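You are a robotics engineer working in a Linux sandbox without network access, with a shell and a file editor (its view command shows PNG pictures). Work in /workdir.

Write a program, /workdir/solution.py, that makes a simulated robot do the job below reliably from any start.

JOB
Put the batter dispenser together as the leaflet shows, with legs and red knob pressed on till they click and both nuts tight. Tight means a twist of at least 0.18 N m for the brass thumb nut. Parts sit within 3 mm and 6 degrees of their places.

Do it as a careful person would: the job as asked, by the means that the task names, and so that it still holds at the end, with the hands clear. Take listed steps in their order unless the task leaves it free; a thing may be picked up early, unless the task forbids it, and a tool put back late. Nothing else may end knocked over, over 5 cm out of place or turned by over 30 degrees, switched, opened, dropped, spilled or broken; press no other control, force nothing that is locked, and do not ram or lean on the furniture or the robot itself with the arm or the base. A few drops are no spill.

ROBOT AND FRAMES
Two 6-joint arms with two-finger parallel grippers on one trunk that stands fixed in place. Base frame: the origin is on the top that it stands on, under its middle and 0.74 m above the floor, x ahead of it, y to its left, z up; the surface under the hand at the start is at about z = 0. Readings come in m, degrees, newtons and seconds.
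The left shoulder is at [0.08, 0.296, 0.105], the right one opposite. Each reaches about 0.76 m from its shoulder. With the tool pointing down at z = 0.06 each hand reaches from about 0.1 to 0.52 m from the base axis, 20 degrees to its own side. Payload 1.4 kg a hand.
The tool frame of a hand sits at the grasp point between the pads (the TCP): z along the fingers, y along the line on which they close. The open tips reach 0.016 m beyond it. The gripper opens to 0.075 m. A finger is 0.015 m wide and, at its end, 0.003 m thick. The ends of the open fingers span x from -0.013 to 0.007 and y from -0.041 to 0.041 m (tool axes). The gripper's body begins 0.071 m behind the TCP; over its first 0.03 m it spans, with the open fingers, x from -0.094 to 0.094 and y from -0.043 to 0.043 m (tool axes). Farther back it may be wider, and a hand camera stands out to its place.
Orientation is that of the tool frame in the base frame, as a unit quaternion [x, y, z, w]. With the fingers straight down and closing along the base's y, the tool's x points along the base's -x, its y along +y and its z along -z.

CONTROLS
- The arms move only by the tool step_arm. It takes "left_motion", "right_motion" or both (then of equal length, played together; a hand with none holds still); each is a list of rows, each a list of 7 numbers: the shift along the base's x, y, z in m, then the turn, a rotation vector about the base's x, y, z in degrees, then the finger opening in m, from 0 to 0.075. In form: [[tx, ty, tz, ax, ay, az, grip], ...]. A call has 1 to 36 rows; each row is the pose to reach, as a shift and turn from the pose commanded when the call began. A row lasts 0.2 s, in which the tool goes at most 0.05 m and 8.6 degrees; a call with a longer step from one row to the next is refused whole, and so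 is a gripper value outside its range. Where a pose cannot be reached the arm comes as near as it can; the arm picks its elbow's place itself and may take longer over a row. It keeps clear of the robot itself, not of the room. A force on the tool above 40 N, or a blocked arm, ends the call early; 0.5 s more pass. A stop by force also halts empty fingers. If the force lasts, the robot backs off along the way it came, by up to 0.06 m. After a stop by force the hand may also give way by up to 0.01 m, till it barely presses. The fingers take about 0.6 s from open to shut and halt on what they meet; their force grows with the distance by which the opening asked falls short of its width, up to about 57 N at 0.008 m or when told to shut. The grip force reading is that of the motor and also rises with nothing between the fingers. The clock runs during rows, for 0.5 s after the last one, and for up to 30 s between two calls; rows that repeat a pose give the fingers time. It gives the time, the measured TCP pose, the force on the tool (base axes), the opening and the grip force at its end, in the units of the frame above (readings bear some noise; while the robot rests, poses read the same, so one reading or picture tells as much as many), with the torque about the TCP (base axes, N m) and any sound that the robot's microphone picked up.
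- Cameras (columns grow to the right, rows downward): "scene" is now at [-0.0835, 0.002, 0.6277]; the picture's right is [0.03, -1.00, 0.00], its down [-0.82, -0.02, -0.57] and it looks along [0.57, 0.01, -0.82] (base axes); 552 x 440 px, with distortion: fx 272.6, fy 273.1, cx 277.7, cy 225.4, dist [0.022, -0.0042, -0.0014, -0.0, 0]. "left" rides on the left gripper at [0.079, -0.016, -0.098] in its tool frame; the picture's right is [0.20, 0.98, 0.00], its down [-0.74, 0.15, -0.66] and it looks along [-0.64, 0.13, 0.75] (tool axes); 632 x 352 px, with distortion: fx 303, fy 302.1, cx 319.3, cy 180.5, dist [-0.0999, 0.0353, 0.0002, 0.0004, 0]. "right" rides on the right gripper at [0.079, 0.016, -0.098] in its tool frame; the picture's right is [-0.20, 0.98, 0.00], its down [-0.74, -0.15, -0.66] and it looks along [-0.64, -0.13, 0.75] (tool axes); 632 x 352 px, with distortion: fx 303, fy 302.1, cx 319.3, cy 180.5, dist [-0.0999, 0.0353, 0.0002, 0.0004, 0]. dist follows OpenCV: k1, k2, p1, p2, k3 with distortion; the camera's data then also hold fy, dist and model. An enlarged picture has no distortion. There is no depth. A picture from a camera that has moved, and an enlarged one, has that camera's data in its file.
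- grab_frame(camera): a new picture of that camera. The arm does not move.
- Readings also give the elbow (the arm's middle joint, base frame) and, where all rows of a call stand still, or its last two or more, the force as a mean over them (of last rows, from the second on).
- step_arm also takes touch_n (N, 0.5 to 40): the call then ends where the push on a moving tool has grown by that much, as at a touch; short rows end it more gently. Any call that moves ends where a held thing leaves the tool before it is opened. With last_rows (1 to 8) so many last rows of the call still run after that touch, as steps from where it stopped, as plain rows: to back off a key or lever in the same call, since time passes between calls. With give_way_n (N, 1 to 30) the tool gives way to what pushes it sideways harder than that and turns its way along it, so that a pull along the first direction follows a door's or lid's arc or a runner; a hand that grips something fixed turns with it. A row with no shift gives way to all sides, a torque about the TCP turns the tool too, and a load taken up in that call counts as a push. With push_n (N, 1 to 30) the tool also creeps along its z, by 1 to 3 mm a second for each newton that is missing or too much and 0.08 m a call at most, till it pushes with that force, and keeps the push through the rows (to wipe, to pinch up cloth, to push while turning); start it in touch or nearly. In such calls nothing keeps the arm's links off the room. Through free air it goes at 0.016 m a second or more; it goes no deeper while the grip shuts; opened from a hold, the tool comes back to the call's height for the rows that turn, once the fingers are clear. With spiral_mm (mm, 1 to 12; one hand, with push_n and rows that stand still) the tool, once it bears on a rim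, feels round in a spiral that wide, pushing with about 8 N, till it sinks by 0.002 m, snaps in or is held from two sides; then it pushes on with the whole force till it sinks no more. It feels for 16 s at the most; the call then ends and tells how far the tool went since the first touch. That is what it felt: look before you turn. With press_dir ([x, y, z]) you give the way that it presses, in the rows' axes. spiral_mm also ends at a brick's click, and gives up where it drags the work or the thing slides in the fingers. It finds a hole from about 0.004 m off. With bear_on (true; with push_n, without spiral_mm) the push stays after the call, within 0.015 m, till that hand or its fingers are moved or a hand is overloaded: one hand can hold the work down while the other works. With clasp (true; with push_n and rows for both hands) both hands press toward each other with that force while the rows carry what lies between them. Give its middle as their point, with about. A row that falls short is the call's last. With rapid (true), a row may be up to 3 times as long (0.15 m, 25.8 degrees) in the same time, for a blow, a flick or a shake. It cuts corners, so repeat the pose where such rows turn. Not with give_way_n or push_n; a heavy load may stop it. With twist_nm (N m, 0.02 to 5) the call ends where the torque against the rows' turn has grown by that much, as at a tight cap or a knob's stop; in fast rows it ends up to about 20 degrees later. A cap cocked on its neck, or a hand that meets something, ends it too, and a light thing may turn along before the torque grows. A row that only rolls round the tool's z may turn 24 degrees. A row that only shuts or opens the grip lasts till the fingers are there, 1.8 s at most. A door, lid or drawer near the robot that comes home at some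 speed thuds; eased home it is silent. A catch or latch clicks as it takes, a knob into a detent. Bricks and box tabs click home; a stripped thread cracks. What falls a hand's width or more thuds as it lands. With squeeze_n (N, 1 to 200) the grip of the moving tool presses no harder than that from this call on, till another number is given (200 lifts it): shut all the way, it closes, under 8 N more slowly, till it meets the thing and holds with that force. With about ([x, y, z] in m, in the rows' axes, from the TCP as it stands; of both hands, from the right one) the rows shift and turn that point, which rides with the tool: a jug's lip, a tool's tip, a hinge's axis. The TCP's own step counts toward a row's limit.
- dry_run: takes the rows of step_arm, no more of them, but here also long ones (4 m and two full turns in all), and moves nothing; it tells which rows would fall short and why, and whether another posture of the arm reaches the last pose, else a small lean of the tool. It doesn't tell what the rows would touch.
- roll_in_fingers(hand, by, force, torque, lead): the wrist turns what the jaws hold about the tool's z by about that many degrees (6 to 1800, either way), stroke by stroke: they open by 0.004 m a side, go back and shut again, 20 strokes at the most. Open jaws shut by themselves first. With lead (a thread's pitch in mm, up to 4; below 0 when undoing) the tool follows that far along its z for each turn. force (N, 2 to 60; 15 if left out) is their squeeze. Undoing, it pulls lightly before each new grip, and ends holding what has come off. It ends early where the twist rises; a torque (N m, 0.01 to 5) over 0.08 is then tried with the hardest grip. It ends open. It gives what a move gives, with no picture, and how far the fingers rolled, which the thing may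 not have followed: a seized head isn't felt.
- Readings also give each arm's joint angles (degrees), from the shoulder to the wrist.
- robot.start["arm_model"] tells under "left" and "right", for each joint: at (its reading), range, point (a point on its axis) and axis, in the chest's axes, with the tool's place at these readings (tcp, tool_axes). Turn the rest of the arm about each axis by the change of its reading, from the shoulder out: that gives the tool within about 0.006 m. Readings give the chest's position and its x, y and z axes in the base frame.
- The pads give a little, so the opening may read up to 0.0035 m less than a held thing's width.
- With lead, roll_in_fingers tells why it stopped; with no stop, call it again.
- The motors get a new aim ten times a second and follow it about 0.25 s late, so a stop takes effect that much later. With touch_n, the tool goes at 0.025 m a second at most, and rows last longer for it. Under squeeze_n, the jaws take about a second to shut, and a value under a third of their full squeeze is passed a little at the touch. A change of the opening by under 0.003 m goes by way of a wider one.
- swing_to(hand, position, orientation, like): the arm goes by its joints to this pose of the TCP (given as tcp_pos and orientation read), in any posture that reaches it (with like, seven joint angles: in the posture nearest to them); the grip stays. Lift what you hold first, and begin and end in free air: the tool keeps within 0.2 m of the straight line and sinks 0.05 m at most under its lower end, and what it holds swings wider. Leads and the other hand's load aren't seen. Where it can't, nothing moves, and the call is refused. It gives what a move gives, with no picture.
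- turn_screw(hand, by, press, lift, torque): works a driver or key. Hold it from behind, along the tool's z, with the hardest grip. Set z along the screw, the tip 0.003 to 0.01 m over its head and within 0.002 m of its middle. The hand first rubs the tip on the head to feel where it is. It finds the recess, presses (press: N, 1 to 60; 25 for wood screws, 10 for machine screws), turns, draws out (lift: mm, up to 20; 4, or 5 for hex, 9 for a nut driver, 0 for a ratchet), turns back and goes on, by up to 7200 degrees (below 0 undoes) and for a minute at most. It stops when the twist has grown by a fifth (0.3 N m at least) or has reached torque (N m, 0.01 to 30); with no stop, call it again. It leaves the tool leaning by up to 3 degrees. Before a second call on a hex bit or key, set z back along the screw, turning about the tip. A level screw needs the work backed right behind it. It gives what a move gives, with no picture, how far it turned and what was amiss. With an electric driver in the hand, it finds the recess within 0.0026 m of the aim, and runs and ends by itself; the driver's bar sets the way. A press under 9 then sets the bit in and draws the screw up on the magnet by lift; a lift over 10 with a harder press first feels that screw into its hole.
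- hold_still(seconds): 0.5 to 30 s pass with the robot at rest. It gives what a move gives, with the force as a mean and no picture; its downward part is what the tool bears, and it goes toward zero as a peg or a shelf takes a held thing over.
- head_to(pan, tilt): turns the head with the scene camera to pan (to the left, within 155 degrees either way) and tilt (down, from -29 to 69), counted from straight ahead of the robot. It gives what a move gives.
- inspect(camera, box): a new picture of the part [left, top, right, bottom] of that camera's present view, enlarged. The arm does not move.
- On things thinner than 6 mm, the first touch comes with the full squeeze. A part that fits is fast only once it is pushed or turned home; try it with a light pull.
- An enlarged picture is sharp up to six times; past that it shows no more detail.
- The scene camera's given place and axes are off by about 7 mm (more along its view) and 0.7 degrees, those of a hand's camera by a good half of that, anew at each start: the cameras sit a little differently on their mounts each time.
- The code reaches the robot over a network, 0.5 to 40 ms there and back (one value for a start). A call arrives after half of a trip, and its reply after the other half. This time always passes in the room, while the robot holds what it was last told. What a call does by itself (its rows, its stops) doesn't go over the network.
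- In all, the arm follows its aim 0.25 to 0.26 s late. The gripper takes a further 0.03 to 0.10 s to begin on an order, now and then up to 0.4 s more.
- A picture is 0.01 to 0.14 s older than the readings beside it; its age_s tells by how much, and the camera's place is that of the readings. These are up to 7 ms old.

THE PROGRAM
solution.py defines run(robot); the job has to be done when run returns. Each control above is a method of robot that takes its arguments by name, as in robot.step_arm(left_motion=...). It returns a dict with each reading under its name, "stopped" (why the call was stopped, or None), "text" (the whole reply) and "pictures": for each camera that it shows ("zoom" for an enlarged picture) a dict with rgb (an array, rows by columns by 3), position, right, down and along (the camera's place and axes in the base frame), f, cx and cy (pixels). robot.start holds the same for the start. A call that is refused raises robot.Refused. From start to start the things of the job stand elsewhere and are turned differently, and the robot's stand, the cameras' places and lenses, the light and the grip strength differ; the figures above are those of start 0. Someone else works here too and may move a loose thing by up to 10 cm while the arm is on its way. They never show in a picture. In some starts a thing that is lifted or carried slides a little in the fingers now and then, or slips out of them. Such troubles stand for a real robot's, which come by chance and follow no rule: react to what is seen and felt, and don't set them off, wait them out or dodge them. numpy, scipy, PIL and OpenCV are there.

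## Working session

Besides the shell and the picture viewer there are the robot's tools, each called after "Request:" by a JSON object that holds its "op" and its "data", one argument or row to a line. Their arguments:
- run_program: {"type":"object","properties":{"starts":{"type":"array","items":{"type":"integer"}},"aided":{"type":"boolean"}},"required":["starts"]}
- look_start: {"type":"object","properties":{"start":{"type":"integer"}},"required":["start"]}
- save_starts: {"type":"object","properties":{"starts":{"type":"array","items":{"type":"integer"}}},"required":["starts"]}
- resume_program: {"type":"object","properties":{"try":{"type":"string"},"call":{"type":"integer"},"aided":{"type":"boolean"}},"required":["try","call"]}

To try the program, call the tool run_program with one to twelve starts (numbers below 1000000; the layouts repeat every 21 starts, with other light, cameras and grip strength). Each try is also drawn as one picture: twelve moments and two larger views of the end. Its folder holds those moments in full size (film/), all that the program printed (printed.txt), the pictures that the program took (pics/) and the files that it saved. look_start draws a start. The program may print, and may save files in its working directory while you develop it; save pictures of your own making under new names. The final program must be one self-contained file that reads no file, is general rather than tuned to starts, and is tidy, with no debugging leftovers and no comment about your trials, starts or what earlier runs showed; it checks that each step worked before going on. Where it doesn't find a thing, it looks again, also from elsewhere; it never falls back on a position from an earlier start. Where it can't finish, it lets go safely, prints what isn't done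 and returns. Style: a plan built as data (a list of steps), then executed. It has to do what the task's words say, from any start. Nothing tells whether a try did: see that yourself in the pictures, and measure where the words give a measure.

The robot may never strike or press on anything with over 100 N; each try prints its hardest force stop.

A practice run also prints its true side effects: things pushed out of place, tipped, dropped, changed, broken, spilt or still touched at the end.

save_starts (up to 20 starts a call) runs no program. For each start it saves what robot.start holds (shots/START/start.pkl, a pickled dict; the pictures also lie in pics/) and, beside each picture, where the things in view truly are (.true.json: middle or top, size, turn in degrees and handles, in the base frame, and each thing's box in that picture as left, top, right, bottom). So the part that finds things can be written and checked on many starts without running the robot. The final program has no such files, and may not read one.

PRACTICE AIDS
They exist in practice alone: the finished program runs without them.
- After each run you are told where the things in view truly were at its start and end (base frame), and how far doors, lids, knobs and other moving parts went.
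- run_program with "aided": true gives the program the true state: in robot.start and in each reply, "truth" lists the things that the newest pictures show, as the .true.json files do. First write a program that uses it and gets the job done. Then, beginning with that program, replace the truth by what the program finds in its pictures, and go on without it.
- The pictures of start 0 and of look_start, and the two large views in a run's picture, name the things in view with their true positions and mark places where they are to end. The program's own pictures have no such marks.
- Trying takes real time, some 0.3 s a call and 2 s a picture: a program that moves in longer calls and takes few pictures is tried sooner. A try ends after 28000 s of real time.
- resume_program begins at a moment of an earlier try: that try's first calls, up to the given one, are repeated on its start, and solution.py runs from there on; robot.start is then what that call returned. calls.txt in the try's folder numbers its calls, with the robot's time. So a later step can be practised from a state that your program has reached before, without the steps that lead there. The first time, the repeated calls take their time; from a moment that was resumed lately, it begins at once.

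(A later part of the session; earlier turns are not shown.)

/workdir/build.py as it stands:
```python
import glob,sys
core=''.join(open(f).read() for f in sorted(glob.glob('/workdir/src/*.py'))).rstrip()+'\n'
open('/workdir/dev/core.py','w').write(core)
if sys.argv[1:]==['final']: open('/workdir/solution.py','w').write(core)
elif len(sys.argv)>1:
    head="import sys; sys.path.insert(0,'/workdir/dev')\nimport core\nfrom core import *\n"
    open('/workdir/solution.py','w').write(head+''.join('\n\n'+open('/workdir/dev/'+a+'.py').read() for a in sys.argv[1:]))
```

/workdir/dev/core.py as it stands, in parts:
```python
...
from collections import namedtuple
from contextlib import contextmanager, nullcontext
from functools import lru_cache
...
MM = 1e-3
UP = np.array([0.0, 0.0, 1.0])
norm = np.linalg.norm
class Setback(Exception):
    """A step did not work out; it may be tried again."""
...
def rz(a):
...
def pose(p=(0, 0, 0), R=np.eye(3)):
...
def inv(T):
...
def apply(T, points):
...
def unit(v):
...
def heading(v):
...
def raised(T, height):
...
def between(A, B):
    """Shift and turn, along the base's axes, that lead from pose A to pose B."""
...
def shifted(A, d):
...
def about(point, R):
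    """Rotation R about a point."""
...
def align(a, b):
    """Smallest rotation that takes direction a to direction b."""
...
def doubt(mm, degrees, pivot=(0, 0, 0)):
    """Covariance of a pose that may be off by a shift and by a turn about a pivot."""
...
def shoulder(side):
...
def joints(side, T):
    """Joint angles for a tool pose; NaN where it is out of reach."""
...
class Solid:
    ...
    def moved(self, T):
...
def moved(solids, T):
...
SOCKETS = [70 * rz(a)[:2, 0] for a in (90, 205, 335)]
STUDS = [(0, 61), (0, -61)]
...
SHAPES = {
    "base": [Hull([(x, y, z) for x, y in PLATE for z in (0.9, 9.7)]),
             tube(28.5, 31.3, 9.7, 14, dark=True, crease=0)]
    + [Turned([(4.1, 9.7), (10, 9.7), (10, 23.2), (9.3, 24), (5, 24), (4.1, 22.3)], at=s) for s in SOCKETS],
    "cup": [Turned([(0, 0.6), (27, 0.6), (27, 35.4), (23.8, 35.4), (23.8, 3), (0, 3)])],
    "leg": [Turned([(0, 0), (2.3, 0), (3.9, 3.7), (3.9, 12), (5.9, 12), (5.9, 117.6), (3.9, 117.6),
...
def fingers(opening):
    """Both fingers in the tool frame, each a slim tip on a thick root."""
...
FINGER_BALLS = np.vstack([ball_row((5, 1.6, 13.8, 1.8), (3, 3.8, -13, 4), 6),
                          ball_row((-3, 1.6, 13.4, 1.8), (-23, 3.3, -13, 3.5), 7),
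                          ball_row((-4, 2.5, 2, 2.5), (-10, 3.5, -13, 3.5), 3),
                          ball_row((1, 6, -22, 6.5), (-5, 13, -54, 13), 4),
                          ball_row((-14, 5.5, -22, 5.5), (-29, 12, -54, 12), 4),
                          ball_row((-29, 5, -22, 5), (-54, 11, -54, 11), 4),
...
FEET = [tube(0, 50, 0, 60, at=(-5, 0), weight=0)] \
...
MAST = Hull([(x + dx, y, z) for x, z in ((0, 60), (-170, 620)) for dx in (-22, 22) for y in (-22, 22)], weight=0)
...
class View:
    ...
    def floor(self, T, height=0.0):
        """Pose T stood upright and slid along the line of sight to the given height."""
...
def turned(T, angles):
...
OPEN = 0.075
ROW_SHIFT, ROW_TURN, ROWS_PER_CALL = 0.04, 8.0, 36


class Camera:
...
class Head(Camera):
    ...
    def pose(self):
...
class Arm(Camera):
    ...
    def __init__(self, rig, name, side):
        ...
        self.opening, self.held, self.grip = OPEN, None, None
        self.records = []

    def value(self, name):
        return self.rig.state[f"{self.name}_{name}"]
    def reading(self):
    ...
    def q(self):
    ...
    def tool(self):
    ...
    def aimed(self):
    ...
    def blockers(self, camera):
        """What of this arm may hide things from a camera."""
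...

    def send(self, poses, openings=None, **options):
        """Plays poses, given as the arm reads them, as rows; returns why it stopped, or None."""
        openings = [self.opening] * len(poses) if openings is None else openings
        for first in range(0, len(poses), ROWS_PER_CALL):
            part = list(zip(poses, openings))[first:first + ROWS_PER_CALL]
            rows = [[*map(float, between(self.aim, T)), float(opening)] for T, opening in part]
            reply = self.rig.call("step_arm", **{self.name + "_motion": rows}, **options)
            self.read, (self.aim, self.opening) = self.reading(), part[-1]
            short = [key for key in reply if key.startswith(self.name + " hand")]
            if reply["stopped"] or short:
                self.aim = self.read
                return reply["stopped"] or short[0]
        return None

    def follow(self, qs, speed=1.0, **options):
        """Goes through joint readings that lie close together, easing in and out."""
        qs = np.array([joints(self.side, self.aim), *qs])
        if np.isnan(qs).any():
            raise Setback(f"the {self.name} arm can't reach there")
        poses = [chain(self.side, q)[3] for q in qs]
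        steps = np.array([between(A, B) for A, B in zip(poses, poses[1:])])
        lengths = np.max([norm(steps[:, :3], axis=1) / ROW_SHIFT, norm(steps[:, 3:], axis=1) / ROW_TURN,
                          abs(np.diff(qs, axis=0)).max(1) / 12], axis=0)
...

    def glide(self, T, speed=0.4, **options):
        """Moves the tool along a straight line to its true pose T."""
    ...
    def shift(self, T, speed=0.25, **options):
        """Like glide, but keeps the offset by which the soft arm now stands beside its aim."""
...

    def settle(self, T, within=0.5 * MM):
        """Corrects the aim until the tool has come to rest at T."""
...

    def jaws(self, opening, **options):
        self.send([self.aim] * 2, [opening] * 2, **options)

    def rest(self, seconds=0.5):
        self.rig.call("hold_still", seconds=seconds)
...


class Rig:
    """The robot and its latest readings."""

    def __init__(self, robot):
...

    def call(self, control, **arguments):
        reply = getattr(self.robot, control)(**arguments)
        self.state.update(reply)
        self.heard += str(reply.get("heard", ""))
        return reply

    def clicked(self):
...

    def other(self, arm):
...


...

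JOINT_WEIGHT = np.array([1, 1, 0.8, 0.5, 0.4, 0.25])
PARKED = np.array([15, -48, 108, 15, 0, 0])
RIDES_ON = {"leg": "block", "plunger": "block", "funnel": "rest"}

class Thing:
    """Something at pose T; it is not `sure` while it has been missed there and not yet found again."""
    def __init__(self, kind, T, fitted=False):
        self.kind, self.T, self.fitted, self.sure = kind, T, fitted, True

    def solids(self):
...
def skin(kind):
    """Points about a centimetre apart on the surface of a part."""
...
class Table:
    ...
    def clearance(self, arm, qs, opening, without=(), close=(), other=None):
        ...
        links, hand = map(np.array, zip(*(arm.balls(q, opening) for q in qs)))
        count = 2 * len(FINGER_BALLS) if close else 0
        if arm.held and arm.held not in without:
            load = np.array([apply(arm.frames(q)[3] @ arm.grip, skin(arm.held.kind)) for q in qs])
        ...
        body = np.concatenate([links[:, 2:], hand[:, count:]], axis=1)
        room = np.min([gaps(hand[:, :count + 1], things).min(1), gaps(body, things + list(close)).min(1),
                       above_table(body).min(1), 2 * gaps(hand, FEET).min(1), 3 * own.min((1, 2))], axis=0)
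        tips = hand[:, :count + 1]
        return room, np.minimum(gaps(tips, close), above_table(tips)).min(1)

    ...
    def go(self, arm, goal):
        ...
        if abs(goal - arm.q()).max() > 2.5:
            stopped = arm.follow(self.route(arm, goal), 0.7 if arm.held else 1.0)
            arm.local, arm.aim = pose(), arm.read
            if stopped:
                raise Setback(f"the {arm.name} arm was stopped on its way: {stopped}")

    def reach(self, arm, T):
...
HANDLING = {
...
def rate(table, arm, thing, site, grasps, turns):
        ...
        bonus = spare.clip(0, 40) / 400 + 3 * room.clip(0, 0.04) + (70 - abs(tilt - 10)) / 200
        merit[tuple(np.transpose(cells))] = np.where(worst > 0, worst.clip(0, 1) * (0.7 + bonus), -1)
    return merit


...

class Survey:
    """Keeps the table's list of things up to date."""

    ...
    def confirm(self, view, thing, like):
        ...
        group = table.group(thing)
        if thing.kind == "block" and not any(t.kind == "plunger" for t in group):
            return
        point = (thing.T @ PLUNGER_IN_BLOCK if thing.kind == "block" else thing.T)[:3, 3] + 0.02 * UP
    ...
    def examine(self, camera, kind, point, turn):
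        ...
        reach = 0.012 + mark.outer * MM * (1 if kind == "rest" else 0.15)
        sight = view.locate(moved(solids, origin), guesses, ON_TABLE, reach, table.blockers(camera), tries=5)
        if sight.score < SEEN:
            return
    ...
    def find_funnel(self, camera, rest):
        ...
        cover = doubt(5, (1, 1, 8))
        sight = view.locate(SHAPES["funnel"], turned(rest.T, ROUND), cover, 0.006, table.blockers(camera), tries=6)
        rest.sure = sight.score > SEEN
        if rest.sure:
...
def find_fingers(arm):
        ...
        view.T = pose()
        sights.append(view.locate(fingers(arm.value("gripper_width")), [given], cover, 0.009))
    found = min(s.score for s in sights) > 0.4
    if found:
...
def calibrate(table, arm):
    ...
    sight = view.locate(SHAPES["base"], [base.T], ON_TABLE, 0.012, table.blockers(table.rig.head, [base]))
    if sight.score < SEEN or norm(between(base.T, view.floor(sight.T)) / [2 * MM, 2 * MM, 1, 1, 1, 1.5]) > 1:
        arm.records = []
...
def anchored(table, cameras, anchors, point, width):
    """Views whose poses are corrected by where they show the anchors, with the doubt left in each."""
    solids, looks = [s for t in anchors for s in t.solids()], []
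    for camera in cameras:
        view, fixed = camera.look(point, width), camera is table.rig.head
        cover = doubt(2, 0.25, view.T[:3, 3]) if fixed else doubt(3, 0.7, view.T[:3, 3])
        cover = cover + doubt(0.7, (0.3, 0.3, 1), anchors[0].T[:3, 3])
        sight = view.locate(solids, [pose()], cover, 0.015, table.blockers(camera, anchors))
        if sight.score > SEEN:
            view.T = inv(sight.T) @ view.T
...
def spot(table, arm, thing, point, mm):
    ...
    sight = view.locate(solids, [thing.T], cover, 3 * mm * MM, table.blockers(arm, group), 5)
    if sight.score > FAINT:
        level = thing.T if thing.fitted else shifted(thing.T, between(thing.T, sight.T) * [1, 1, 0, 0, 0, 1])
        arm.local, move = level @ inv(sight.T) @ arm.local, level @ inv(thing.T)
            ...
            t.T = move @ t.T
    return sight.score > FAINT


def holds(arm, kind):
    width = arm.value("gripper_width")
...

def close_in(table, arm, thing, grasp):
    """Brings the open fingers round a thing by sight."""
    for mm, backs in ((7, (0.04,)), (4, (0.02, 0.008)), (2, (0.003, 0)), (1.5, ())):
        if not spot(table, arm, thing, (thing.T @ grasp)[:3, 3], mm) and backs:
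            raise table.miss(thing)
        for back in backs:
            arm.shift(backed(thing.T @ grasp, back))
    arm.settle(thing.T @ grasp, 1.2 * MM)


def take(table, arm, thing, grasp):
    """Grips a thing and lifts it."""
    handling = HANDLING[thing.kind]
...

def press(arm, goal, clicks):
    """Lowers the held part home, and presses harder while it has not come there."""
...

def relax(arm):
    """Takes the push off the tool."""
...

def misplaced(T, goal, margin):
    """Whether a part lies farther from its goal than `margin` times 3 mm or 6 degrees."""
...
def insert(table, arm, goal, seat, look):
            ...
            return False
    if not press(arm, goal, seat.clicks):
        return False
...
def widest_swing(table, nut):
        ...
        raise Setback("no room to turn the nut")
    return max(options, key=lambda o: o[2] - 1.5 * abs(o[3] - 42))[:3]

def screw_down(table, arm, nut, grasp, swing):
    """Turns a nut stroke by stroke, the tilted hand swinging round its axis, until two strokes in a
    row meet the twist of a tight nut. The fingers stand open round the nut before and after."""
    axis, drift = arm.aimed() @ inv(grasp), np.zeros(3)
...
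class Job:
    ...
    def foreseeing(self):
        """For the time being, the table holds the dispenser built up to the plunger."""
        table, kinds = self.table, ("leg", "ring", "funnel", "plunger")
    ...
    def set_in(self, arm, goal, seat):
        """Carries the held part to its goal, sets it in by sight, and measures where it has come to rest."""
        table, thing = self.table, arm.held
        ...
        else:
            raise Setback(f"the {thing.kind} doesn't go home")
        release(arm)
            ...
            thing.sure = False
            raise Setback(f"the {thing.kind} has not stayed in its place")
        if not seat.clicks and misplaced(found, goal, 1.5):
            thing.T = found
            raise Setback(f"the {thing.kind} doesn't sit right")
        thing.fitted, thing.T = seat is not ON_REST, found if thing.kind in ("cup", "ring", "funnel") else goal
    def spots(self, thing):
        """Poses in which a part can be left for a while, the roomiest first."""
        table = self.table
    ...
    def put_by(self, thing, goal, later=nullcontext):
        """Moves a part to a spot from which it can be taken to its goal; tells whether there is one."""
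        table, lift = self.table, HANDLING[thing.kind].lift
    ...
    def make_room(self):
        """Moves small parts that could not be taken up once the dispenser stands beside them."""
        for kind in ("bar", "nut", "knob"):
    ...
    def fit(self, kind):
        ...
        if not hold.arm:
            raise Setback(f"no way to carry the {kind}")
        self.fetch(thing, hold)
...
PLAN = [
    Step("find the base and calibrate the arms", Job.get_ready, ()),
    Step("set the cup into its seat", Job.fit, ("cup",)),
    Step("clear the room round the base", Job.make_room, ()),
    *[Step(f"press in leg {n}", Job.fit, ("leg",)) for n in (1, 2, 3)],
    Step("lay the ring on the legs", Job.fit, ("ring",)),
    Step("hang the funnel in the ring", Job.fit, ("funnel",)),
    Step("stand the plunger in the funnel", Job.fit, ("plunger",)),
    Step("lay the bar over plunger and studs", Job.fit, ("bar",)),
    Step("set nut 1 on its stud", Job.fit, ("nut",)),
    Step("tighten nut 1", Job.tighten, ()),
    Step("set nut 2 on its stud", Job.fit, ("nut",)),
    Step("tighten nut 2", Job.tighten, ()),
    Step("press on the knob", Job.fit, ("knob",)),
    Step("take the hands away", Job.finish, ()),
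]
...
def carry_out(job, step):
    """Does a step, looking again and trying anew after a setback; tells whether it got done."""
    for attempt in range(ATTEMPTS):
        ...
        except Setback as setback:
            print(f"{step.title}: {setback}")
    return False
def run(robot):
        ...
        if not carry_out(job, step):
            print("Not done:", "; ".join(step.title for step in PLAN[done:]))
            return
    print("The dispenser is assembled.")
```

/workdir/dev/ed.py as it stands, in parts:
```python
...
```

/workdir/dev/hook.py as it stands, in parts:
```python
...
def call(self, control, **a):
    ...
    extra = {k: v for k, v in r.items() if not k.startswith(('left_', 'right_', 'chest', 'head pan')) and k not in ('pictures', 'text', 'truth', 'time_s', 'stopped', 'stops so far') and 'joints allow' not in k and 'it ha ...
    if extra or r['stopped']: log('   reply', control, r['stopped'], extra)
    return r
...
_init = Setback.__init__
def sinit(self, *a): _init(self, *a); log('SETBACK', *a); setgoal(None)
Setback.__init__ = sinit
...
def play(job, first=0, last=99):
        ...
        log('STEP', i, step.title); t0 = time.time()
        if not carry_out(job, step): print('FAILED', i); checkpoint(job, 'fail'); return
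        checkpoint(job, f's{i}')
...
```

```bash
cd /workdir/dev; python3 - <<'E'
from ed import *
# ---- robot
sub('40','''        self.records = []

    def value''','''        self.records, self.barred = [], []

    def value''')
swap('40','    def send(self','    def follow(','''    def send(self, poses, openings=None, **options):
        """Plays poses, given as the arm reads them, as rows; tells whether a twist has ended them."""
        openings = [self.opening] * len(poses) if openings is None else openings
        for first in range(0, len(poses), ROWS_PER_CALL):
            part = list(zip(poses, openings))[first:first + ROWS_PER_CALL]
            rows = [[*map(float, between(self.aim, T)), float(opening)] for T, opening in part]
            reply = self.rig.call("step_arm", **{self.name + "_motion": rows}, **options)
            self.read, (self.aim, self.opening) = self.reading(), part[-1]
            why = reply["stopped"] or next((key for key in reply if key.startswith(self.name + " hand")), None)
            if why:
                self.aim = self.read
                if "torque grew" in why:
                    return True
                self.barred.append(joints(self.side, poses[-1]))
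                raise Setback(why)
        return False

    def trust(self, q):
        """1 for joint readings far from those on the way to which the arm was once stopped, 0 at those."""
        return np.nanmin([1] + [norm((q - bad) * JOINT_WEIGHT) / 25 for bad in self.barred])

''')
sub('40','''ROW_SHIFT, ROW_TURN, ROWS_PER_CALL = 0.04, 8.0, 36
''','''ROW_SHIFT, ROW_TURN, ROWS_PER_CALL = 0.04, 8.0, 36
JOINT_WEIGHT = np.array([1, 1, 0.8, 0.5, 0.4, 0.25])
''')
sub('50','JOINT_WEIGHT = np.array([1, 1, 0.8, 0.5, 0.4, 0.25])\n','')
swap('40','    def settle(','    def jaws(','''    def settle(self, T, within=1.2 * MM):
        """Corrects the aim until the tool has come to rest at T, but doesn't force it there."""
        start = self.aim
        for _ in range(5):
            off = between(self.tool(), T)
            if norm(off[:3]) < within and norm(off[3:]) < 0.5:
                break
            if norm(between(start, shifted(self.aim, off))[:3]) > 0.012 or norm(off[3:]) > 6:
                self.barred.append(self.q())
                raise Setback(f"something is in the {self.name} hand's way")
            self.send([shifted(self.aim, 0.9 * off)] * 3)

''')
swap('40','''    def rest(self''','''

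class Rig''','')
sub('40','''        self.send([self.aim] * 2, [opening] * 2, **options)

''','''        self.send([self.aim] * 2, [opening] * 2, **options)
''')
sub('40','''        reply = getattr(self.robot, control)(**arguments)
''','''        try:
            reply = getattr(self.robot, control)(**arguments)
        except self.robot.Refused as refusal:
            raise Setback(str(refusal))
''')
# ---- table
sub('50','''        self.kind, self.T, self.fitted, self.sure = kind, T, fitted, True
''','''        self.kind, self.T, self.fitted, self.sure, self.tight = kind, T, fitted, True, False
''')
sub('50','''        room = np.min([gaps(hand[:, :count + 1], things).min(1), gaps(body, things + list(close)).min(1),
                       above_table(body).min(1), 2 * gaps(hand, FEET).min(1), 3 * own.min((1, 2))], axis=0)
''','''        shy = np.interp(gaps(hand[:, :size], FEET + [MAST]).min(1), *SHYNESS)
        room = np.min([gaps(hand[:, :count + 1], things).min(1), gaps(body, things + list(close)).min(1),
                       above_table(body).min(1), 2 * gaps(hand, FEET).min(1), shy, 2 * own.min((1, 2))], axis=0)
''')
sub('50','''        count = 2 * len(FINGER_BALLS) if close else 0
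''','''        count, size = 2 * len(FINGER_BALLS) if close else 0, hand.shape[1]
''')
sub('50','''RIDES_ON =''','''# The robot keeps its hands well away from its own body: a gap to that counts as less room than it is.
SHYNESS = np.array([(-50, 5, 38, 52), (-50, 3, 15, 60)]) * MM
RIDES_ON =''')
sub('50','''            stopped = arm.follow(self.route(arm, goal), 0.7 if arm.held else 1.0)
            arm.local, arm.aim = pose(), arm.read
            if stopped:
                raise Setback(f"the {arm.name} arm was stopped on its way: {stopped}")
''','''            arm.follow(self.route(arm, goal), 0.7 if arm.held else 1.0)
            arm.local, arm.aim = pose(), arm.read
''')
sub('60','''        merit[tuple(np.transpose(cells))] = np.where(worst > 0, worst.clip(0, 1) * (0.7 + bonus), -1)
''','''        trust = np.reshape([*map(arm.trust, qs)], (-1, 3)).min(1)
        merit[tuple(np.transpose(cells))] = np.where(worst > 0, worst.clip(0, 1) * (0.7 + bonus) * trust, -1)
''')
# ---- survey
sub('70','''        sight = view.locate(moved(solids, origin), guesses, ON_TABLE, reach, table.blockers(camera), tries=5)
''','''        sight = find_turned(view, moved(solids, origin), guesses, ON_TABLE, reach, table.blockers(camera))
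''')
sub('70','''        sight = view.locate(SHAPES["funnel"], turned(rest.T, ROUND), cover, 0.006, table.blockers(camera), tries=6)
''','''        sight = find_turned(view, SHAPES["funnel"], turned(rest.T, ROUND), cover, 0.006, table.blockers(camera))
''')
sub('70','''class Survey:''','''def find_turned(view, solids, guesses, cover, reach, blockers):
    """Finds something that may be turned any way: first its place, then, from there, its turn again."""
    sight = view.locate(solids, guesses, cover, reach, blockers, tries=5)
    if len(guesses) == len(ROUND) and 0.25 < sight.score < 0.58:
        again = view.locate(solids, turned(view.floor(sight.T), ROUND), cover, 0.004, blockers, tries=6)
        sight = max(sight, again, key=lambda s: s.score)
    return sight


class Survey:''')
sub('70','''        if thing.kind == "block" and not any(t.kind == "plunger" for t in group):
''','''        if thing.T[2, 3] > 0.005 or thing.kind == "block" and not any(t.kind == "plunger" for t in group):
''')
# ---- calibrate
sub('75','''    return not hidden(point + 0.02 * unit(eye - point), eye, blockers) \\
''','''    return arm.trust(q) > 0.5 and not hidden(point + 0.02 * unit(eye - point), eye, blockers) \\
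''')
sub('75','''        sights.append(view.locate(fingers(arm.value("gripper_width")), [given], cover, 0.009))
''','''        guesses = [s.T for s in sights] + [given]
        sights.append(view.locate(fingers(arm.value("gripper_width")), guesses, cover, 0.012, tries=5))
''')
sub('75','''[2 * MM, 2 * MM, 1, 1, 1, 1.5]''','''[7 * MM, 7 * MM, 1, 1, 1, 3]''')
# ---- measure
sub('78','''        cover = cover + doubt(0.7, (0.3, 0.3, 1), anchors[0].T[:3, 3])
        sight = view.locate(solids, [pose()], cover, 0.015, table.blockers(camera, anchors))
''','''        cover = cover + doubt((play, play, 0.7), (0.3, 0.3, 1), anchors[0].T[:3, 3])
        sight = view.locate(solids, [pose()], cover, 0.014 + 2 * play * MM, table.blockers(camera, anchors))
''')
sub('78','''    solids, looks = [s for t in anchors for s in t.solids()], []
''','''    solids, looks = [s for t in anchors for s in t.solids()], []
    play = 0.7 if anchors[0].fitted else 10
''')
# ---- skills
swap('80','def close_in(','def take(','''def close_in(table, arm, thing, grasp):
    """Brings the open fingers round a thing by sight. Of a rod, little may show from afar."""
    for mm, backs in ((7, (0.04,)), (5, (0.02, 0.008)), (2, (0.003, 0)), (1.5, ())):
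        needed = backs and (mm < 7 or thing.kind not in ("leg", "plunger"))
        if not thing.sure or not spot(table, arm, thing, (thing.T @ grasp)[:3, 3], mm) and needed:
            raise table.miss(thing)
        for back in backs:
            arm.shift(backed(thing.T @ grasp, back))
    arm.settle(thing.T @ grasp)


''')
sub('80','''    if sight.score > FAINT:
        level''','''    seen = sight.score > (0.47 if thing.kind == "ring" else FAINT)
    if seen:
        level''')
sub('80','''    return sight.score > FAINT


def holds''','''    return seen


def holds''')
swap('80','def press(','def relax(','''def press(arm, goal, seat):
    """Lowers the held part home, and presses harder while it has not come there."""
    start, way = arm.aimed(), height(arm, goal)
    for beyond in np.array(seat.pushes) * MM:
        if not (arm.rig.clicked() if seat.clicks else height(arm, goal) < 1.2 * MM):
            arm.glide(raised(start, -way - beyond), 0.1)
        if beyond > 0.005 and height(arm, goal) > 0.006:
            break
    return arm.rig.clicked() if seat.clicks else height(arm, goal) < 3.5 * MM


''')
sub('80','if not press(arm, goal, seat.clicks):','if not press(arm, goal, seat):')
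sub('80','''    return max(options, key=lambda o: o[2] - 1.5 * abs(o[3] - 42))[:3]''','''    return max(options, key=lambda o: o[2] - 1.5 * abs(o[3] - 42))[:3]''')
E
cat > ../src/90_plan.py <<'E'
# ---------------------------------------------------------------- the job

# Where the parts belong, in the base's frame (millimetres, and a turn).
PLACES = {
    "base": [(0, 0, 0, 0)], "cup": [(0, 0, 10.4, 0)], "leg": [(*s, 12, 0) for s in SOCKETS],
    "ring": [(0, 0, 129.3, 0)], "funnel": [(0, 0, 66.3, 0)], "plunger": [(0, 0, 71.6, 0)],
    "bar": [(0, 0, 181.3, 90)], "nut": [(*s, 191.4 + THREAD / MM, 0) for s in STUDS], "knob": [(0, 0, 209.6, 0)],
}
# How a part is set in: what it sits on, the heights over its place at which it meets that and from
# which it is lowered, the things to aim by, the width and height of the view that shows them, how
# many millimetres beyond its place the soft arm aims, push by push, and whether it clicks.
Seat = namedtuple("Seat", "on entries drop anchors width lift pushes clicks")
LIGHT, FIRM = (2, 8), (3, 10, 18, 28, 40)
SEATS = {
    "cup": Seat("base", (0.005,), 0.03, ("base",), 0.17, 0.005, LIGHT, False),
    "leg": Seat("base", (0.012,), 0.038, ("base", "cup"), 0.15, 0.022, FIRM, True),
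    "ring": Seat("base", (0.012,), 0.035, ("base", "cup", "leg"), 0.24, -0.018, LIGHT, False),
    "funnel": Seat("ring", (0.015,), 0.085, ("ring",), 0.22, 0.085, LIGHT, False),
    "plunger": Seat("funnel", (0.018,), 0.125, ("funnel",), 0.2, 0.11, LIGHT, False),
    "bar": Seat("funnel", (0.038, 0.023), 0.056, ("funnel", "plunger"), 0.17, 0.018, LIGHT, False),
    "nut": Seat("funnel", (0.0057,), 0.026, ("funnel", "plunger", "bar"), 0.1, -0.002, (1,), False),
    "knob": Seat("plunger", (0.01,), 0.03, ("funnel", "plunger", "bar", "nut"), 0.14, 0.0, FIRM, True),
}
STANDS = {
    "funnel": Seat("rest", (0.015,), 0.09, ("rest",), 0.22, 0.085, LIGHT, False),
    "leg": Seat("block", (0.012,), 0.038, ("block",), 0.25, 0.012, LIGHT, False),
    "plunger": Seat("block", (0.018,), 0.042, ("block",), 0.25, 0.018, LIGHT, False),
}
FREE_SPOTS = list(product(np.arange(0.14, 0.56, 0.05), np.arange(-0.24, 0.25, 0.06)))
GOOD_HOLD = 0.3


def places(kind):
    return [pose(np.array(p[:3]) * MM, rz(p[3])) for p in PLACES[kind]]


def upright(T):
    return pose(T[:3, 3], rz(heading(T[:3, 0])))


class Job:
    def __init__(self, robot):
        self.rig = Rig(robot)
        self.table = Table(self.rig)
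        self.survey = Survey(self.table)
        self.noted = set()

    def count(self, what):
        """How many there are by now of what a step of the plan brings about."""
        if what == "calibrated arm":
            return sum(bool(arm.records) for arm in self.rig.arms)
        if what == "tight nut":
            return sum(nut.tight for nut in self.table.all("nut", True))
        return len(self.table.all(what, True)) + (what in self.noted)

    def holder(self):
        return next((arm for arm in self.rig.arms if arm.held), None)

    def know(self, *kinds):
        """Makes sure that the base and a loose thing of each of the kinds are where the table has them."""
        def lacking():
            return self.survey.missing(["base"]) + [k for k in kinds if not self.loose(k)]

        self.survey.glance()
        if lacking():
            self.survey.update(["base", *kinds])
        if lacking():
            raise Setback(f"can't find the {lacking()[0]}")

    def loose(self, kind):
        return [t for t in self.table.all(kind, False) if t.sure]

    def goals(self, kind):
        """The places that are still open for a part; of a leg's, the one farthest from the block."""
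        table, on = self.table, SEATS[kind].on
        under = table.all(on, True)[0].T @ inv(places(on)[0])
        goals = [upright(under @ T) for T in places(kind)]
        goals = [g for g in goals if all(norm(g[:3, 3] - t.T[:3, 3]) > 0.03 for t in table.all(kind, True))]
        if kind == "leg":
            start = shoulder(np.sign(table.all("block")[0].T[1, 3]))
            return [max(goals, key=lambda g: norm(g[:3, 3] - start))]
        return goals

    def spots(self, thing):
        """Poses in which a part can be left for a while, the roomiest first."""
        table = self.table
        if thing.kind == "funnel":
            poses = turned(table.all("rest")[0].T, range(0, 360, 15))
        elif thing.kind in STANDS:
            holes = LEGS_IN_BLOCK if thing.kind == "leg" else [PLUNGER_IN_BLOCK]
            poses = [table.all("block")[0].T @ T for T in holes]
        else:
            yaws = (0,) if thing.kind in ROUND_PARTS else (0, 45, 90, 135)
            poses = [pose([x, y, 0], rz(yaw)) for x, y in FREE_SPOTS for yaw in yaws]
        points = np.array([apply(T, skin(thing.kind)) for T in poses])
        others = table.solids([thing, *table.all(RIDES_ON.get(thing.kind))]) + FEET
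        room = gaps(np.dstack([points, np.zeros(points.shape[:2])]), others).min(1)
        room += table.random.uniform(0, 0.01, len(room))
        return [poses[i] for i in np.argsort(-room) if room[i] > 0.025]

    @contextmanager
    def foreseeing(self):
        """For the time being, the table holds the dispenser built up to the plunger."""
        table, kinds = self.table, ("leg", "ring", "funnel", "plunger")
        now, base = table.things, table.all("base")[0].T
        table.things = [t for t in now if t.kind not in kinds]
        table.things += [Thing(kind, base @ T, True) for kind in kinds for T in places(kind)]
        yield
        table.things = now

    def hold_for(self, thing, start, goal=None, drop=None):
        sites = [Site(start, HANDLING[thing.kind].lift)]
        if goal is not None:
            sites.append(Site(goal, drop or SEATS[thing.kind].drop))
        return best_hold(self.table, thing, sites, self.rig.arms)

    def choose(self, kind):
        """The part, hold and goal that serve best for the next part of a kind."""
        options = [(thing, self.hold_for(thing, thing.T, goal), goal)
                   for goal in self.goals(kind) for thing in self.loose(kind)]
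        return max(options, key=lambda o: o[1].merit)

    def reachable(self, arm, poses, drop):
        """The one of some poses, turned as suits best, to which the part can be taken as it is held."""
        turns = HANDLING[arm.held.kind].turns
        merits = np.array([rate(self.table, arm, arm.held, Site(T, drop), [inv(arm.grip)], turns)[0] for T in poses])
        if len(poses) and merits.max() > 0:
            i, j = np.unravel_index(merits.argmax(), merits.shape)
            return poses[i] @ pose(R=rz(turns[j]))
        return None

    def fetch(self, thing, hold):
        table, arm = self.table, hold.arm
        grasp = pose(R=rz(hold.turns[0])) @ hold.grasp
        table.park(self.rig.other(arm))
        hover(table, arm, thing, grasp)
        self.survey.glance()
        close_in(table, arm, thing, grasp)
        take(table, arm, thing, grasp)

    def watch(self, arm, goal, seat, poses):
        """Posts the other arm beside a goal; returns a function that takes anchored views of the goal."""
        table, point = self.table, goal[:3, 3] + UP * seat.lift
        anchors = [t for kind in seat.anchors for t in table.all(kind, kind not in RIDES_ON.values())]
        cameras = post_watcher(table, arm, point + 0.006 * UP, poses) + [arm, self.rig.head]
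        return lambda: anchored(table, cameras, anchors, point, seat.width)

    def set_in(self, arm, goal, seat):
        """Carries the held part to its goal, sets it in by sight, and measures where it has come to rest."""
        table, thing, end = self.table, arm.held, goal @ inv(arm.grip)
        table.reach(arm, raised(end, seat.drop))
        look = self.watch(arm, goal, seat, [arm.tool(), end, end @ BACK_OFF])
        try:
            for _ in range(4):
                if insert(table, arm, goal, seat, look):
                    break
                withdraw(arm, goal, seat.entries[0] + 0.016)
            else:
                raise Setback(f"the {thing.kind} doesn't go home")
        except Setback:
            withdraw(arm, goal, seat.drop)
            raise
        release(arm)
        thing.T, thing.fitted = goal, seat is SEATS[thing.kind]
        found = goal if seat.clicks else find_standing(table, thing, look())
        if found is None:
            thing.fitted = thing.sure = False
            raise Setback(f"the {thing.kind} has not stayed in its place")
        if misplaced(found, goal, 1.5):
            thing.T, thing.fitted = found, False
            raise Setback(f"the {thing.kind} doesn't sit right")
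        if thing.kind in ("cup", "ring", "funnel"):
            thing.T = found

    def set_aside(self, arm, spots=None):
        """Leaves the held part on its stand or on the table."""
        thing, stand = arm.held, STANDS.get(arm.held.kind)
        if stand:
            self.know(stand.on)
        spot = self.reachable(arm, spots or self.spots(thing)[:40], stand.drop if stand else 0.025)
        if spot is None:
            raise Setback(f"no room to put the {thing.kind} down")
        if stand:
            self.set_in(arm, spot, stand)
            self.table.miss(thing)
        else:
            self.table.reach(arm, raised(spot, 0.025) @ inv(arm.grip))
            lay_down(arm, spot)

    def put_by(self, thing, goal, later=nullcontext):
        """Moves a part to a spot from which it can be taken to its goal; tells whether there is one."""
        lift, options = HANDLING[thing.kind].lift, []
        with later():
            spots = self.spots(thing)
        for spot in spots[:40]:
            with later():
                second = self.hold_for(thing, spot, goal)
            first = self.hold_for(thing, thing.T, spot, lift) if second.arm else second
            options.append((min(first.merit, second.merit), first, spot))
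            if options[-1][0] > 0.6:
                break
        merit, hold, spot = max(options, key=lambda o: o[0], default=(0, None, None))
        if merit > 0:
            self.fetch(thing, hold)
            if thing.kind in STANDS:
                spot = min(self.spots(thing), key=lambda T: norm(T - spot), default=spot)
            self.set_aside(hold.arm, [spot])
        return merit > 0

    def recover(self):
        """After a setback, notes what has left the fingers."""
        arm = self.holder()
        if arm and not holds(arm, arm.held.kind):
            arm.held.sure, arm.held = False, None

    def give_up(self):
        """Puts down what is held and takes the hands away, as far as that can be done."""
        for way in (self.set_aside, self.set_aside, lambda arm: lay_down(arm, None)):
            with suppress(Setback):
                self.recover()
                if self.holder():
                    way(self.holder())
        for arm in self.rig.arms:
            with suppress(Setback):
                self.table.park(arm)

    # ---- the steps of the plan

    def get_ready(self, _):
        if not self.table.things:
            for arm in self.rig.arms:
                rise(arm)
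        self.survey.update(["base"])
        self.know()
        for arm in self.rig.arms:
            if not arm.records:
                calibrate(self.table, arm)

    def make_room(self, what):
        """Moves small parts that could not be taken up once the dispenser stands beside them."""
        if self.holder():
            self.set_aside(self.holder())
        for kind in ("bar", "nut", "knob"):
            if self.survey.missing([kind]):
                self.survey.update([kind])
            for thing in self.loose(kind):
                with self.foreseeing():
                    merit = self.hold_for(thing, thing.T).merit
                if merit < 0.5 and merit < self.hold_for(thing, thing.T).merit - 0.1:
                    self.put_by(thing, None, self.foreseeing)
        self.noted.add(what)

    def fit(self, kind):
        """Fetches a part, by way of a spot where it is gripped anew if need be, and sets it in."""
        if not self.holder():
            self.know(kind)
            thing, hold, goal = self.choose(kind)
            if hold.merit < GOOD_HOLD and self.put_by(thing, goal):
                self.know(kind)
                thing, hold, goal = self.choose(kind)
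            if not hold.arm:
                raise Setback(f"no way to carry the {kind}")
            self.fetch(thing, hold)
        arm = self.holder()
        self.know()
        goal = self.reachable(arm, self.goals(kind), SEATS[kind].drop) if arm.held.kind == kind else None
        if goal is None:
            self.set_aside(arm)
            raise Setback(f"the {kind} has to be gripped anew")
        self.set_in(arm, goal, SEATS[kind])

    def tighten(self, _):
        """Screws down the nut that sits loose on its stud, and checks that it has come down on the bar."""
        table = self.table
        self.know()
        nut = next(t for t in table.all("nut", True) if not t.tight)
        nut.T = pose(nut.T[:3, 3])
        arm, grasp, swing = widest_swing(table, nut)
        table.park(self.rig.other(arm))
        hover(table, arm, nut, grasp)
        close_in(table, arm, nut, grasp)
        try:
            screw_down(table, arm, nut, grasp, swing)
        finally:
            arm.jaws(HANDLING["nut"].opening)
            arm.shift(arm.tool() @ BACK_OFF)
        seated = pose(np.r_[nut.T[:2, 3], table.all("bar")[0].T[2, 3] + 0.01])
        nut.T = raised(seated, 1.5 * MM)
        found = find_standing(table, nut, self.watch(arm, nut.T, SEATS["nut"], [arm.tool()])())
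        if found is None or misplaced(found, seated, 0.8):
            nut.T[2, 3] = (nut.T if found is None else found)[2, 3]
            raise Setback("the nut has not come down on the bar")
        nut.T, nut.tight = seated, True

    def withdraw(self, what):
        for arm in self.rig.arms:
            self.table.park(arm)
        self.noted.add(what)


# A step is done once there are `count` of `what`.
Step = namedtuple("Step", "title action what count")
PLAN = [
    Step("find the base and calibrate the arms", Job.get_ready, "calibrated arm", 2),
    Step("set the cup into its seat", Job.fit, "cup", 1),
    Step("clear the room round the base", Job.make_room, "room", 1),
    *[Step(f"press in leg {n}", Job.fit, "leg", n) for n in (1, 2, 3)],
    Step("lay the ring on the legs", Job.fit, "ring", 1),
    Step("hang the funnel in the ring", Job.fit, "funnel", 1),
    Step("stand the plunger in the funnel", Job.fit, "plunger", 1),
    Step("lay the bar over plunger and studs", Job.fit, "bar", 1),
    Step("set nut 1 on its stud", Job.fit, "nut", 1),
    Step("tighten nut 1", Job.tighten, "tight nut", 1),
    Step("set nut 2 on its stud", Job.fit, "nut", 2),
    Step("tighten nut 2", Job.tighten, "tight nut", 2),
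    Step("press on the knob", Job.fit, "knob", 1),
    Step("take the hands away", Job.withdraw, "hands clear", 1),
]
ATTEMPTS = 6


def carry_out(job, step):
    """Does a step, looking again and trying anew after a setback; tells whether it got done."""
    for _ in range(ATTEMPTS):
        if job.count(step.what) < step.count:
            try:
                step.action(job, step.what)
            except Setback as setback:
                print(f"{step.title}: {setback}")
                job.recover()
    return job.count(step.what) >= step.count


def run(robot):
    job = Job(robot)
    for done, step in enumerate(PLAN):
        if not carry_out(job, step):
            job.give_up()
            print("Not done:", "; ".join(step.title for step in PLAN[done:]))
            return
    print("The dispenser is assembled.")
E
python3 - <<'E'
from ed import *
sub('10','from contextlib import contextmanager, nullcontext','from contextlib import contextmanager, nullcontext, suppress')
sub('80','''def misplaced(''','''def withdraw(arm, goal, clear):
    """Lifts the held part straight up until it is `clear` over its goal."""
    relax(arm)
    arm.shift(raised(arm.tool(), max(clear - height(arm, goal), 0)))


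def lay_down(arm, spot):
    """Lowers the held part until the table bears it, at a spot or just as it hangs, and lets go."""
    thing, T = arm.held, arm.tool() @ arm.grip
    if spot is None:
        spot = raised(T, -apply(T, skin(thing.kind))[:, 2].min())
    arm.glide(shifted(arm.aimed(), between(arm.tool(), raised(spot, -0.012) @ inv(arm.grip))), 0.1)
    relax(arm)
    release(arm)
    thing.T = pose(thing.T[:3, 3] * [1, 1, 0] + spot[2, 3] * UP, align(thing.T[:3, 2], spot[:3, 2]) @ thing.T[:3, :3])


def misplaced(''')
sub('90','    def withdraw(self, what):','    def stand_back(self, what):')
sub('90','Job.withdraw','Job.stand_back')
sub('dev/hook.py',"if not carry_out(job, step): print('FAILED', i); checkpoint(job, 'fail'); return","if not carry_out(job, step): print('FAILED', i); checkpoint(job, 'fail'); job.give_up(); return")
sub('dev/hook.py',"    if extra or r['stopped']: log(","    if r.get('truth'): DEV.setdefault('truth', {})[DEV['calls']] = r['truth']\n    if extra or r['stopped']: log(")
sub('dev/hook.py',"def sinit(self, *a): _init(self, *a); log('SETBACK', *a); setgoal(None)","def sinit(self, *a): _init(self, *a); log('SETBACK', *a); setgoal(None); pickle.dump(DEV.get('truth'), open('truth.pkl', 'wb'))")
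E
cd ..; python3 build.py hook full; cat dev/u.py | head -60; cat dev/feas.py
```

```text
import sys,pickle,json,glob,time
sys.path.insert(0,'/workdir/dev')
from core import *
np.set_printoptions(precision=2,suppress=True,linewidth=170)
def draw(view,items,blockers=(),sc=1,gamma=.75,label=''):
    im=cv2.resize((255*(view.rgb[...,::-1]/255)**gamma).astype(np.uint8),None,fx=sc,fy=sc,interpolation=cv2.INTER_CUBIC)
    for model,T in items:
        e=view.outline(model,T,blockers)
        if not len(e.point): continue
        uv,n,_=view.project(e,T); d,q=view.match(uv,n,e.dark,2)
        for p,a,b in zip((uv+.5)*sc-.5,d,q):
            x,y=int(round(p[0])),int(round(p[1])); im[y:y+2,x:x+2]=(0,255,0) if b>.3 and abs(a)<1.2 else (0,0,255)
    cv2.putText(im,label,(3,16),0,.55,(0,255,255),1)
    return im
def mont(ims,cols,out='/workdir/v/a.png',sc=1):
    ims=[cv2.resize(i,None,fx=sc,fy=sc,interpolation=cv2.INTER_AREA) for i in ims]
    h=max(i.shape[0] for i in ims); w=max(i.shape[1] for i in ims); M=np.zeros((-(-len(ims)//cols)*h,cols*w,3),np.uint8)
    for k,i in enumerate(ims): M[k//cols*h:k//cols*h+i.shape[0],k%cols*w:k%cols*w+i.shape[1]]=i
    cv2.imwrite(out,M)
def read(r,h): return pose(r[h+'_tcp_pos'],Rotation.from_quat(r[h+'_orientation']).as_matrix())
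KIND={'dispenser base':'base','drip cup':'cup','carrier ring':'ring','batter funnel':'funnel','valve plunger':'plunger','guide bar':'bar','dispenser leg':'leg','brass thumb nut':'nut','red plunger knob':'knob','drying block':'block','funnel rest':'rest','dispenser leaflet':'leaflet'}
OFF={'base':(0,10,12),'cup':(0,0,18),'ring':(1,8,14),'funnel':(44,0,70),'plunger':(0,0,74),'bar':(0,0,5),'leg':(0,0,65),'nut':(0,0,6.5),'knob':(0,0,12.5),'block':(0,0,11),'rest':(0,0,37.5),'leaflet':(0,0,133)}
def truepose(t):
    k=KIND[t['name']]; return k,pose(t['centre'],rz(t['yaw']))@pose(-np.array(OFF[k])*MM)
def surveylog(s):
    L=pickle.load(open(glob.glob(f'/workdir/runs/01[12]_start{s}/log.pkl')[0],'rb'))
    tr={}
    al=[t for l in L for t in l['truth'] or []]+[t for c in ('scene','left','right') for t in json.load(open(f'/workdir/shots/{s}/pics/000_{c}.true.json'))['things']]
    tr=[]
    for t in al:
        if not any(o['name']==t['name'] and norm(np.subtract(o['centre'],t['centre']))<.02 for o in tr): tr.append(t)
    return L,[truepose(t) for t in tr]
LAYOUTS=[s for s in range(20) if s!=13]
class Fake:
    def __init__(s,n): s.start=pickle.load(open(f'/workdir/shots/{n}/start.pkl','rb'))
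def faketable(n):
    rig=Rig(Fake(n)); tb=Table(rig); L,tr=surveylog(n)
    tb.things=[Thing(k,T) for k,T in tr]
    for a in rig.arms: a.read=a.aim=chain(a.side,parked(a))[3]
    tb.all('base')[0].fitted=True
    return rig,tb
from u import *
GO=[('cup',(0,0,9.4),0,.025)]+[('leg',(*s,12),0,.025) for s in SOCKETS]+[('ring',(0,0,129.4),0,.025),('funnel',(0,0,66),0,.085),('plunger',(0,0,68),0,.125),('bar',(0,0,181),90,.045),('nut',(0,61,191),0,.025),('nut',(0,-61,191),0,.025),('knob',(0,0,205),0,.025)]
for n in [int(a) for a in sys.argv[1:]] or LAYOUTS:
    rig,tb=faketable(n); B=tb.all('base')[0].T; out=[]; t0=time.time()
    G=list(GO); G[1:4]=sorted(G[1:4],key=lambda g:-norm(apply(B,np.array(g[1])*MM)-shoulder(1)))
    for k,p,yaw,drop in G:
        goal=B@pose(np.array(p)*MM,rz(yaw)); c=tb.all(k,False)
        if not c: out.append(k+' none'); continue
        th=min(c,key=lambda t:norm(t.T[:3,3]-goal[:3,3]))
        h=best_hold(tb,th,[Site(th.T,HANDLING[k].lift),Site(goal,drop)],rig.arms)
        if h.arm and h.merit>.4: out.append(f"{k[:2]}:{h.arm.name[0]}{tilt_of(h.grasp):.0f}"+(f"({h.merit:.1f})" if h.merit<.7 else ''))
        else:
            a=[best_hold(tb,th,[s],[arm]).merit for s in (Site(th.T,HANDLING[k].lift),Site(goal,drop)) for arm in rig.arms]
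            out.append(f"{k.upper()}[{h.merit:.1f} pick {a[0]:.1f},{a[1]:.1f} put {a[2]:.1f},{a[3]:.1f}]")
        th.T=goal; th.fitted=True
    print(n,' '.join(out),f'{time.time()-t0:.0f}s',flush=True)
```

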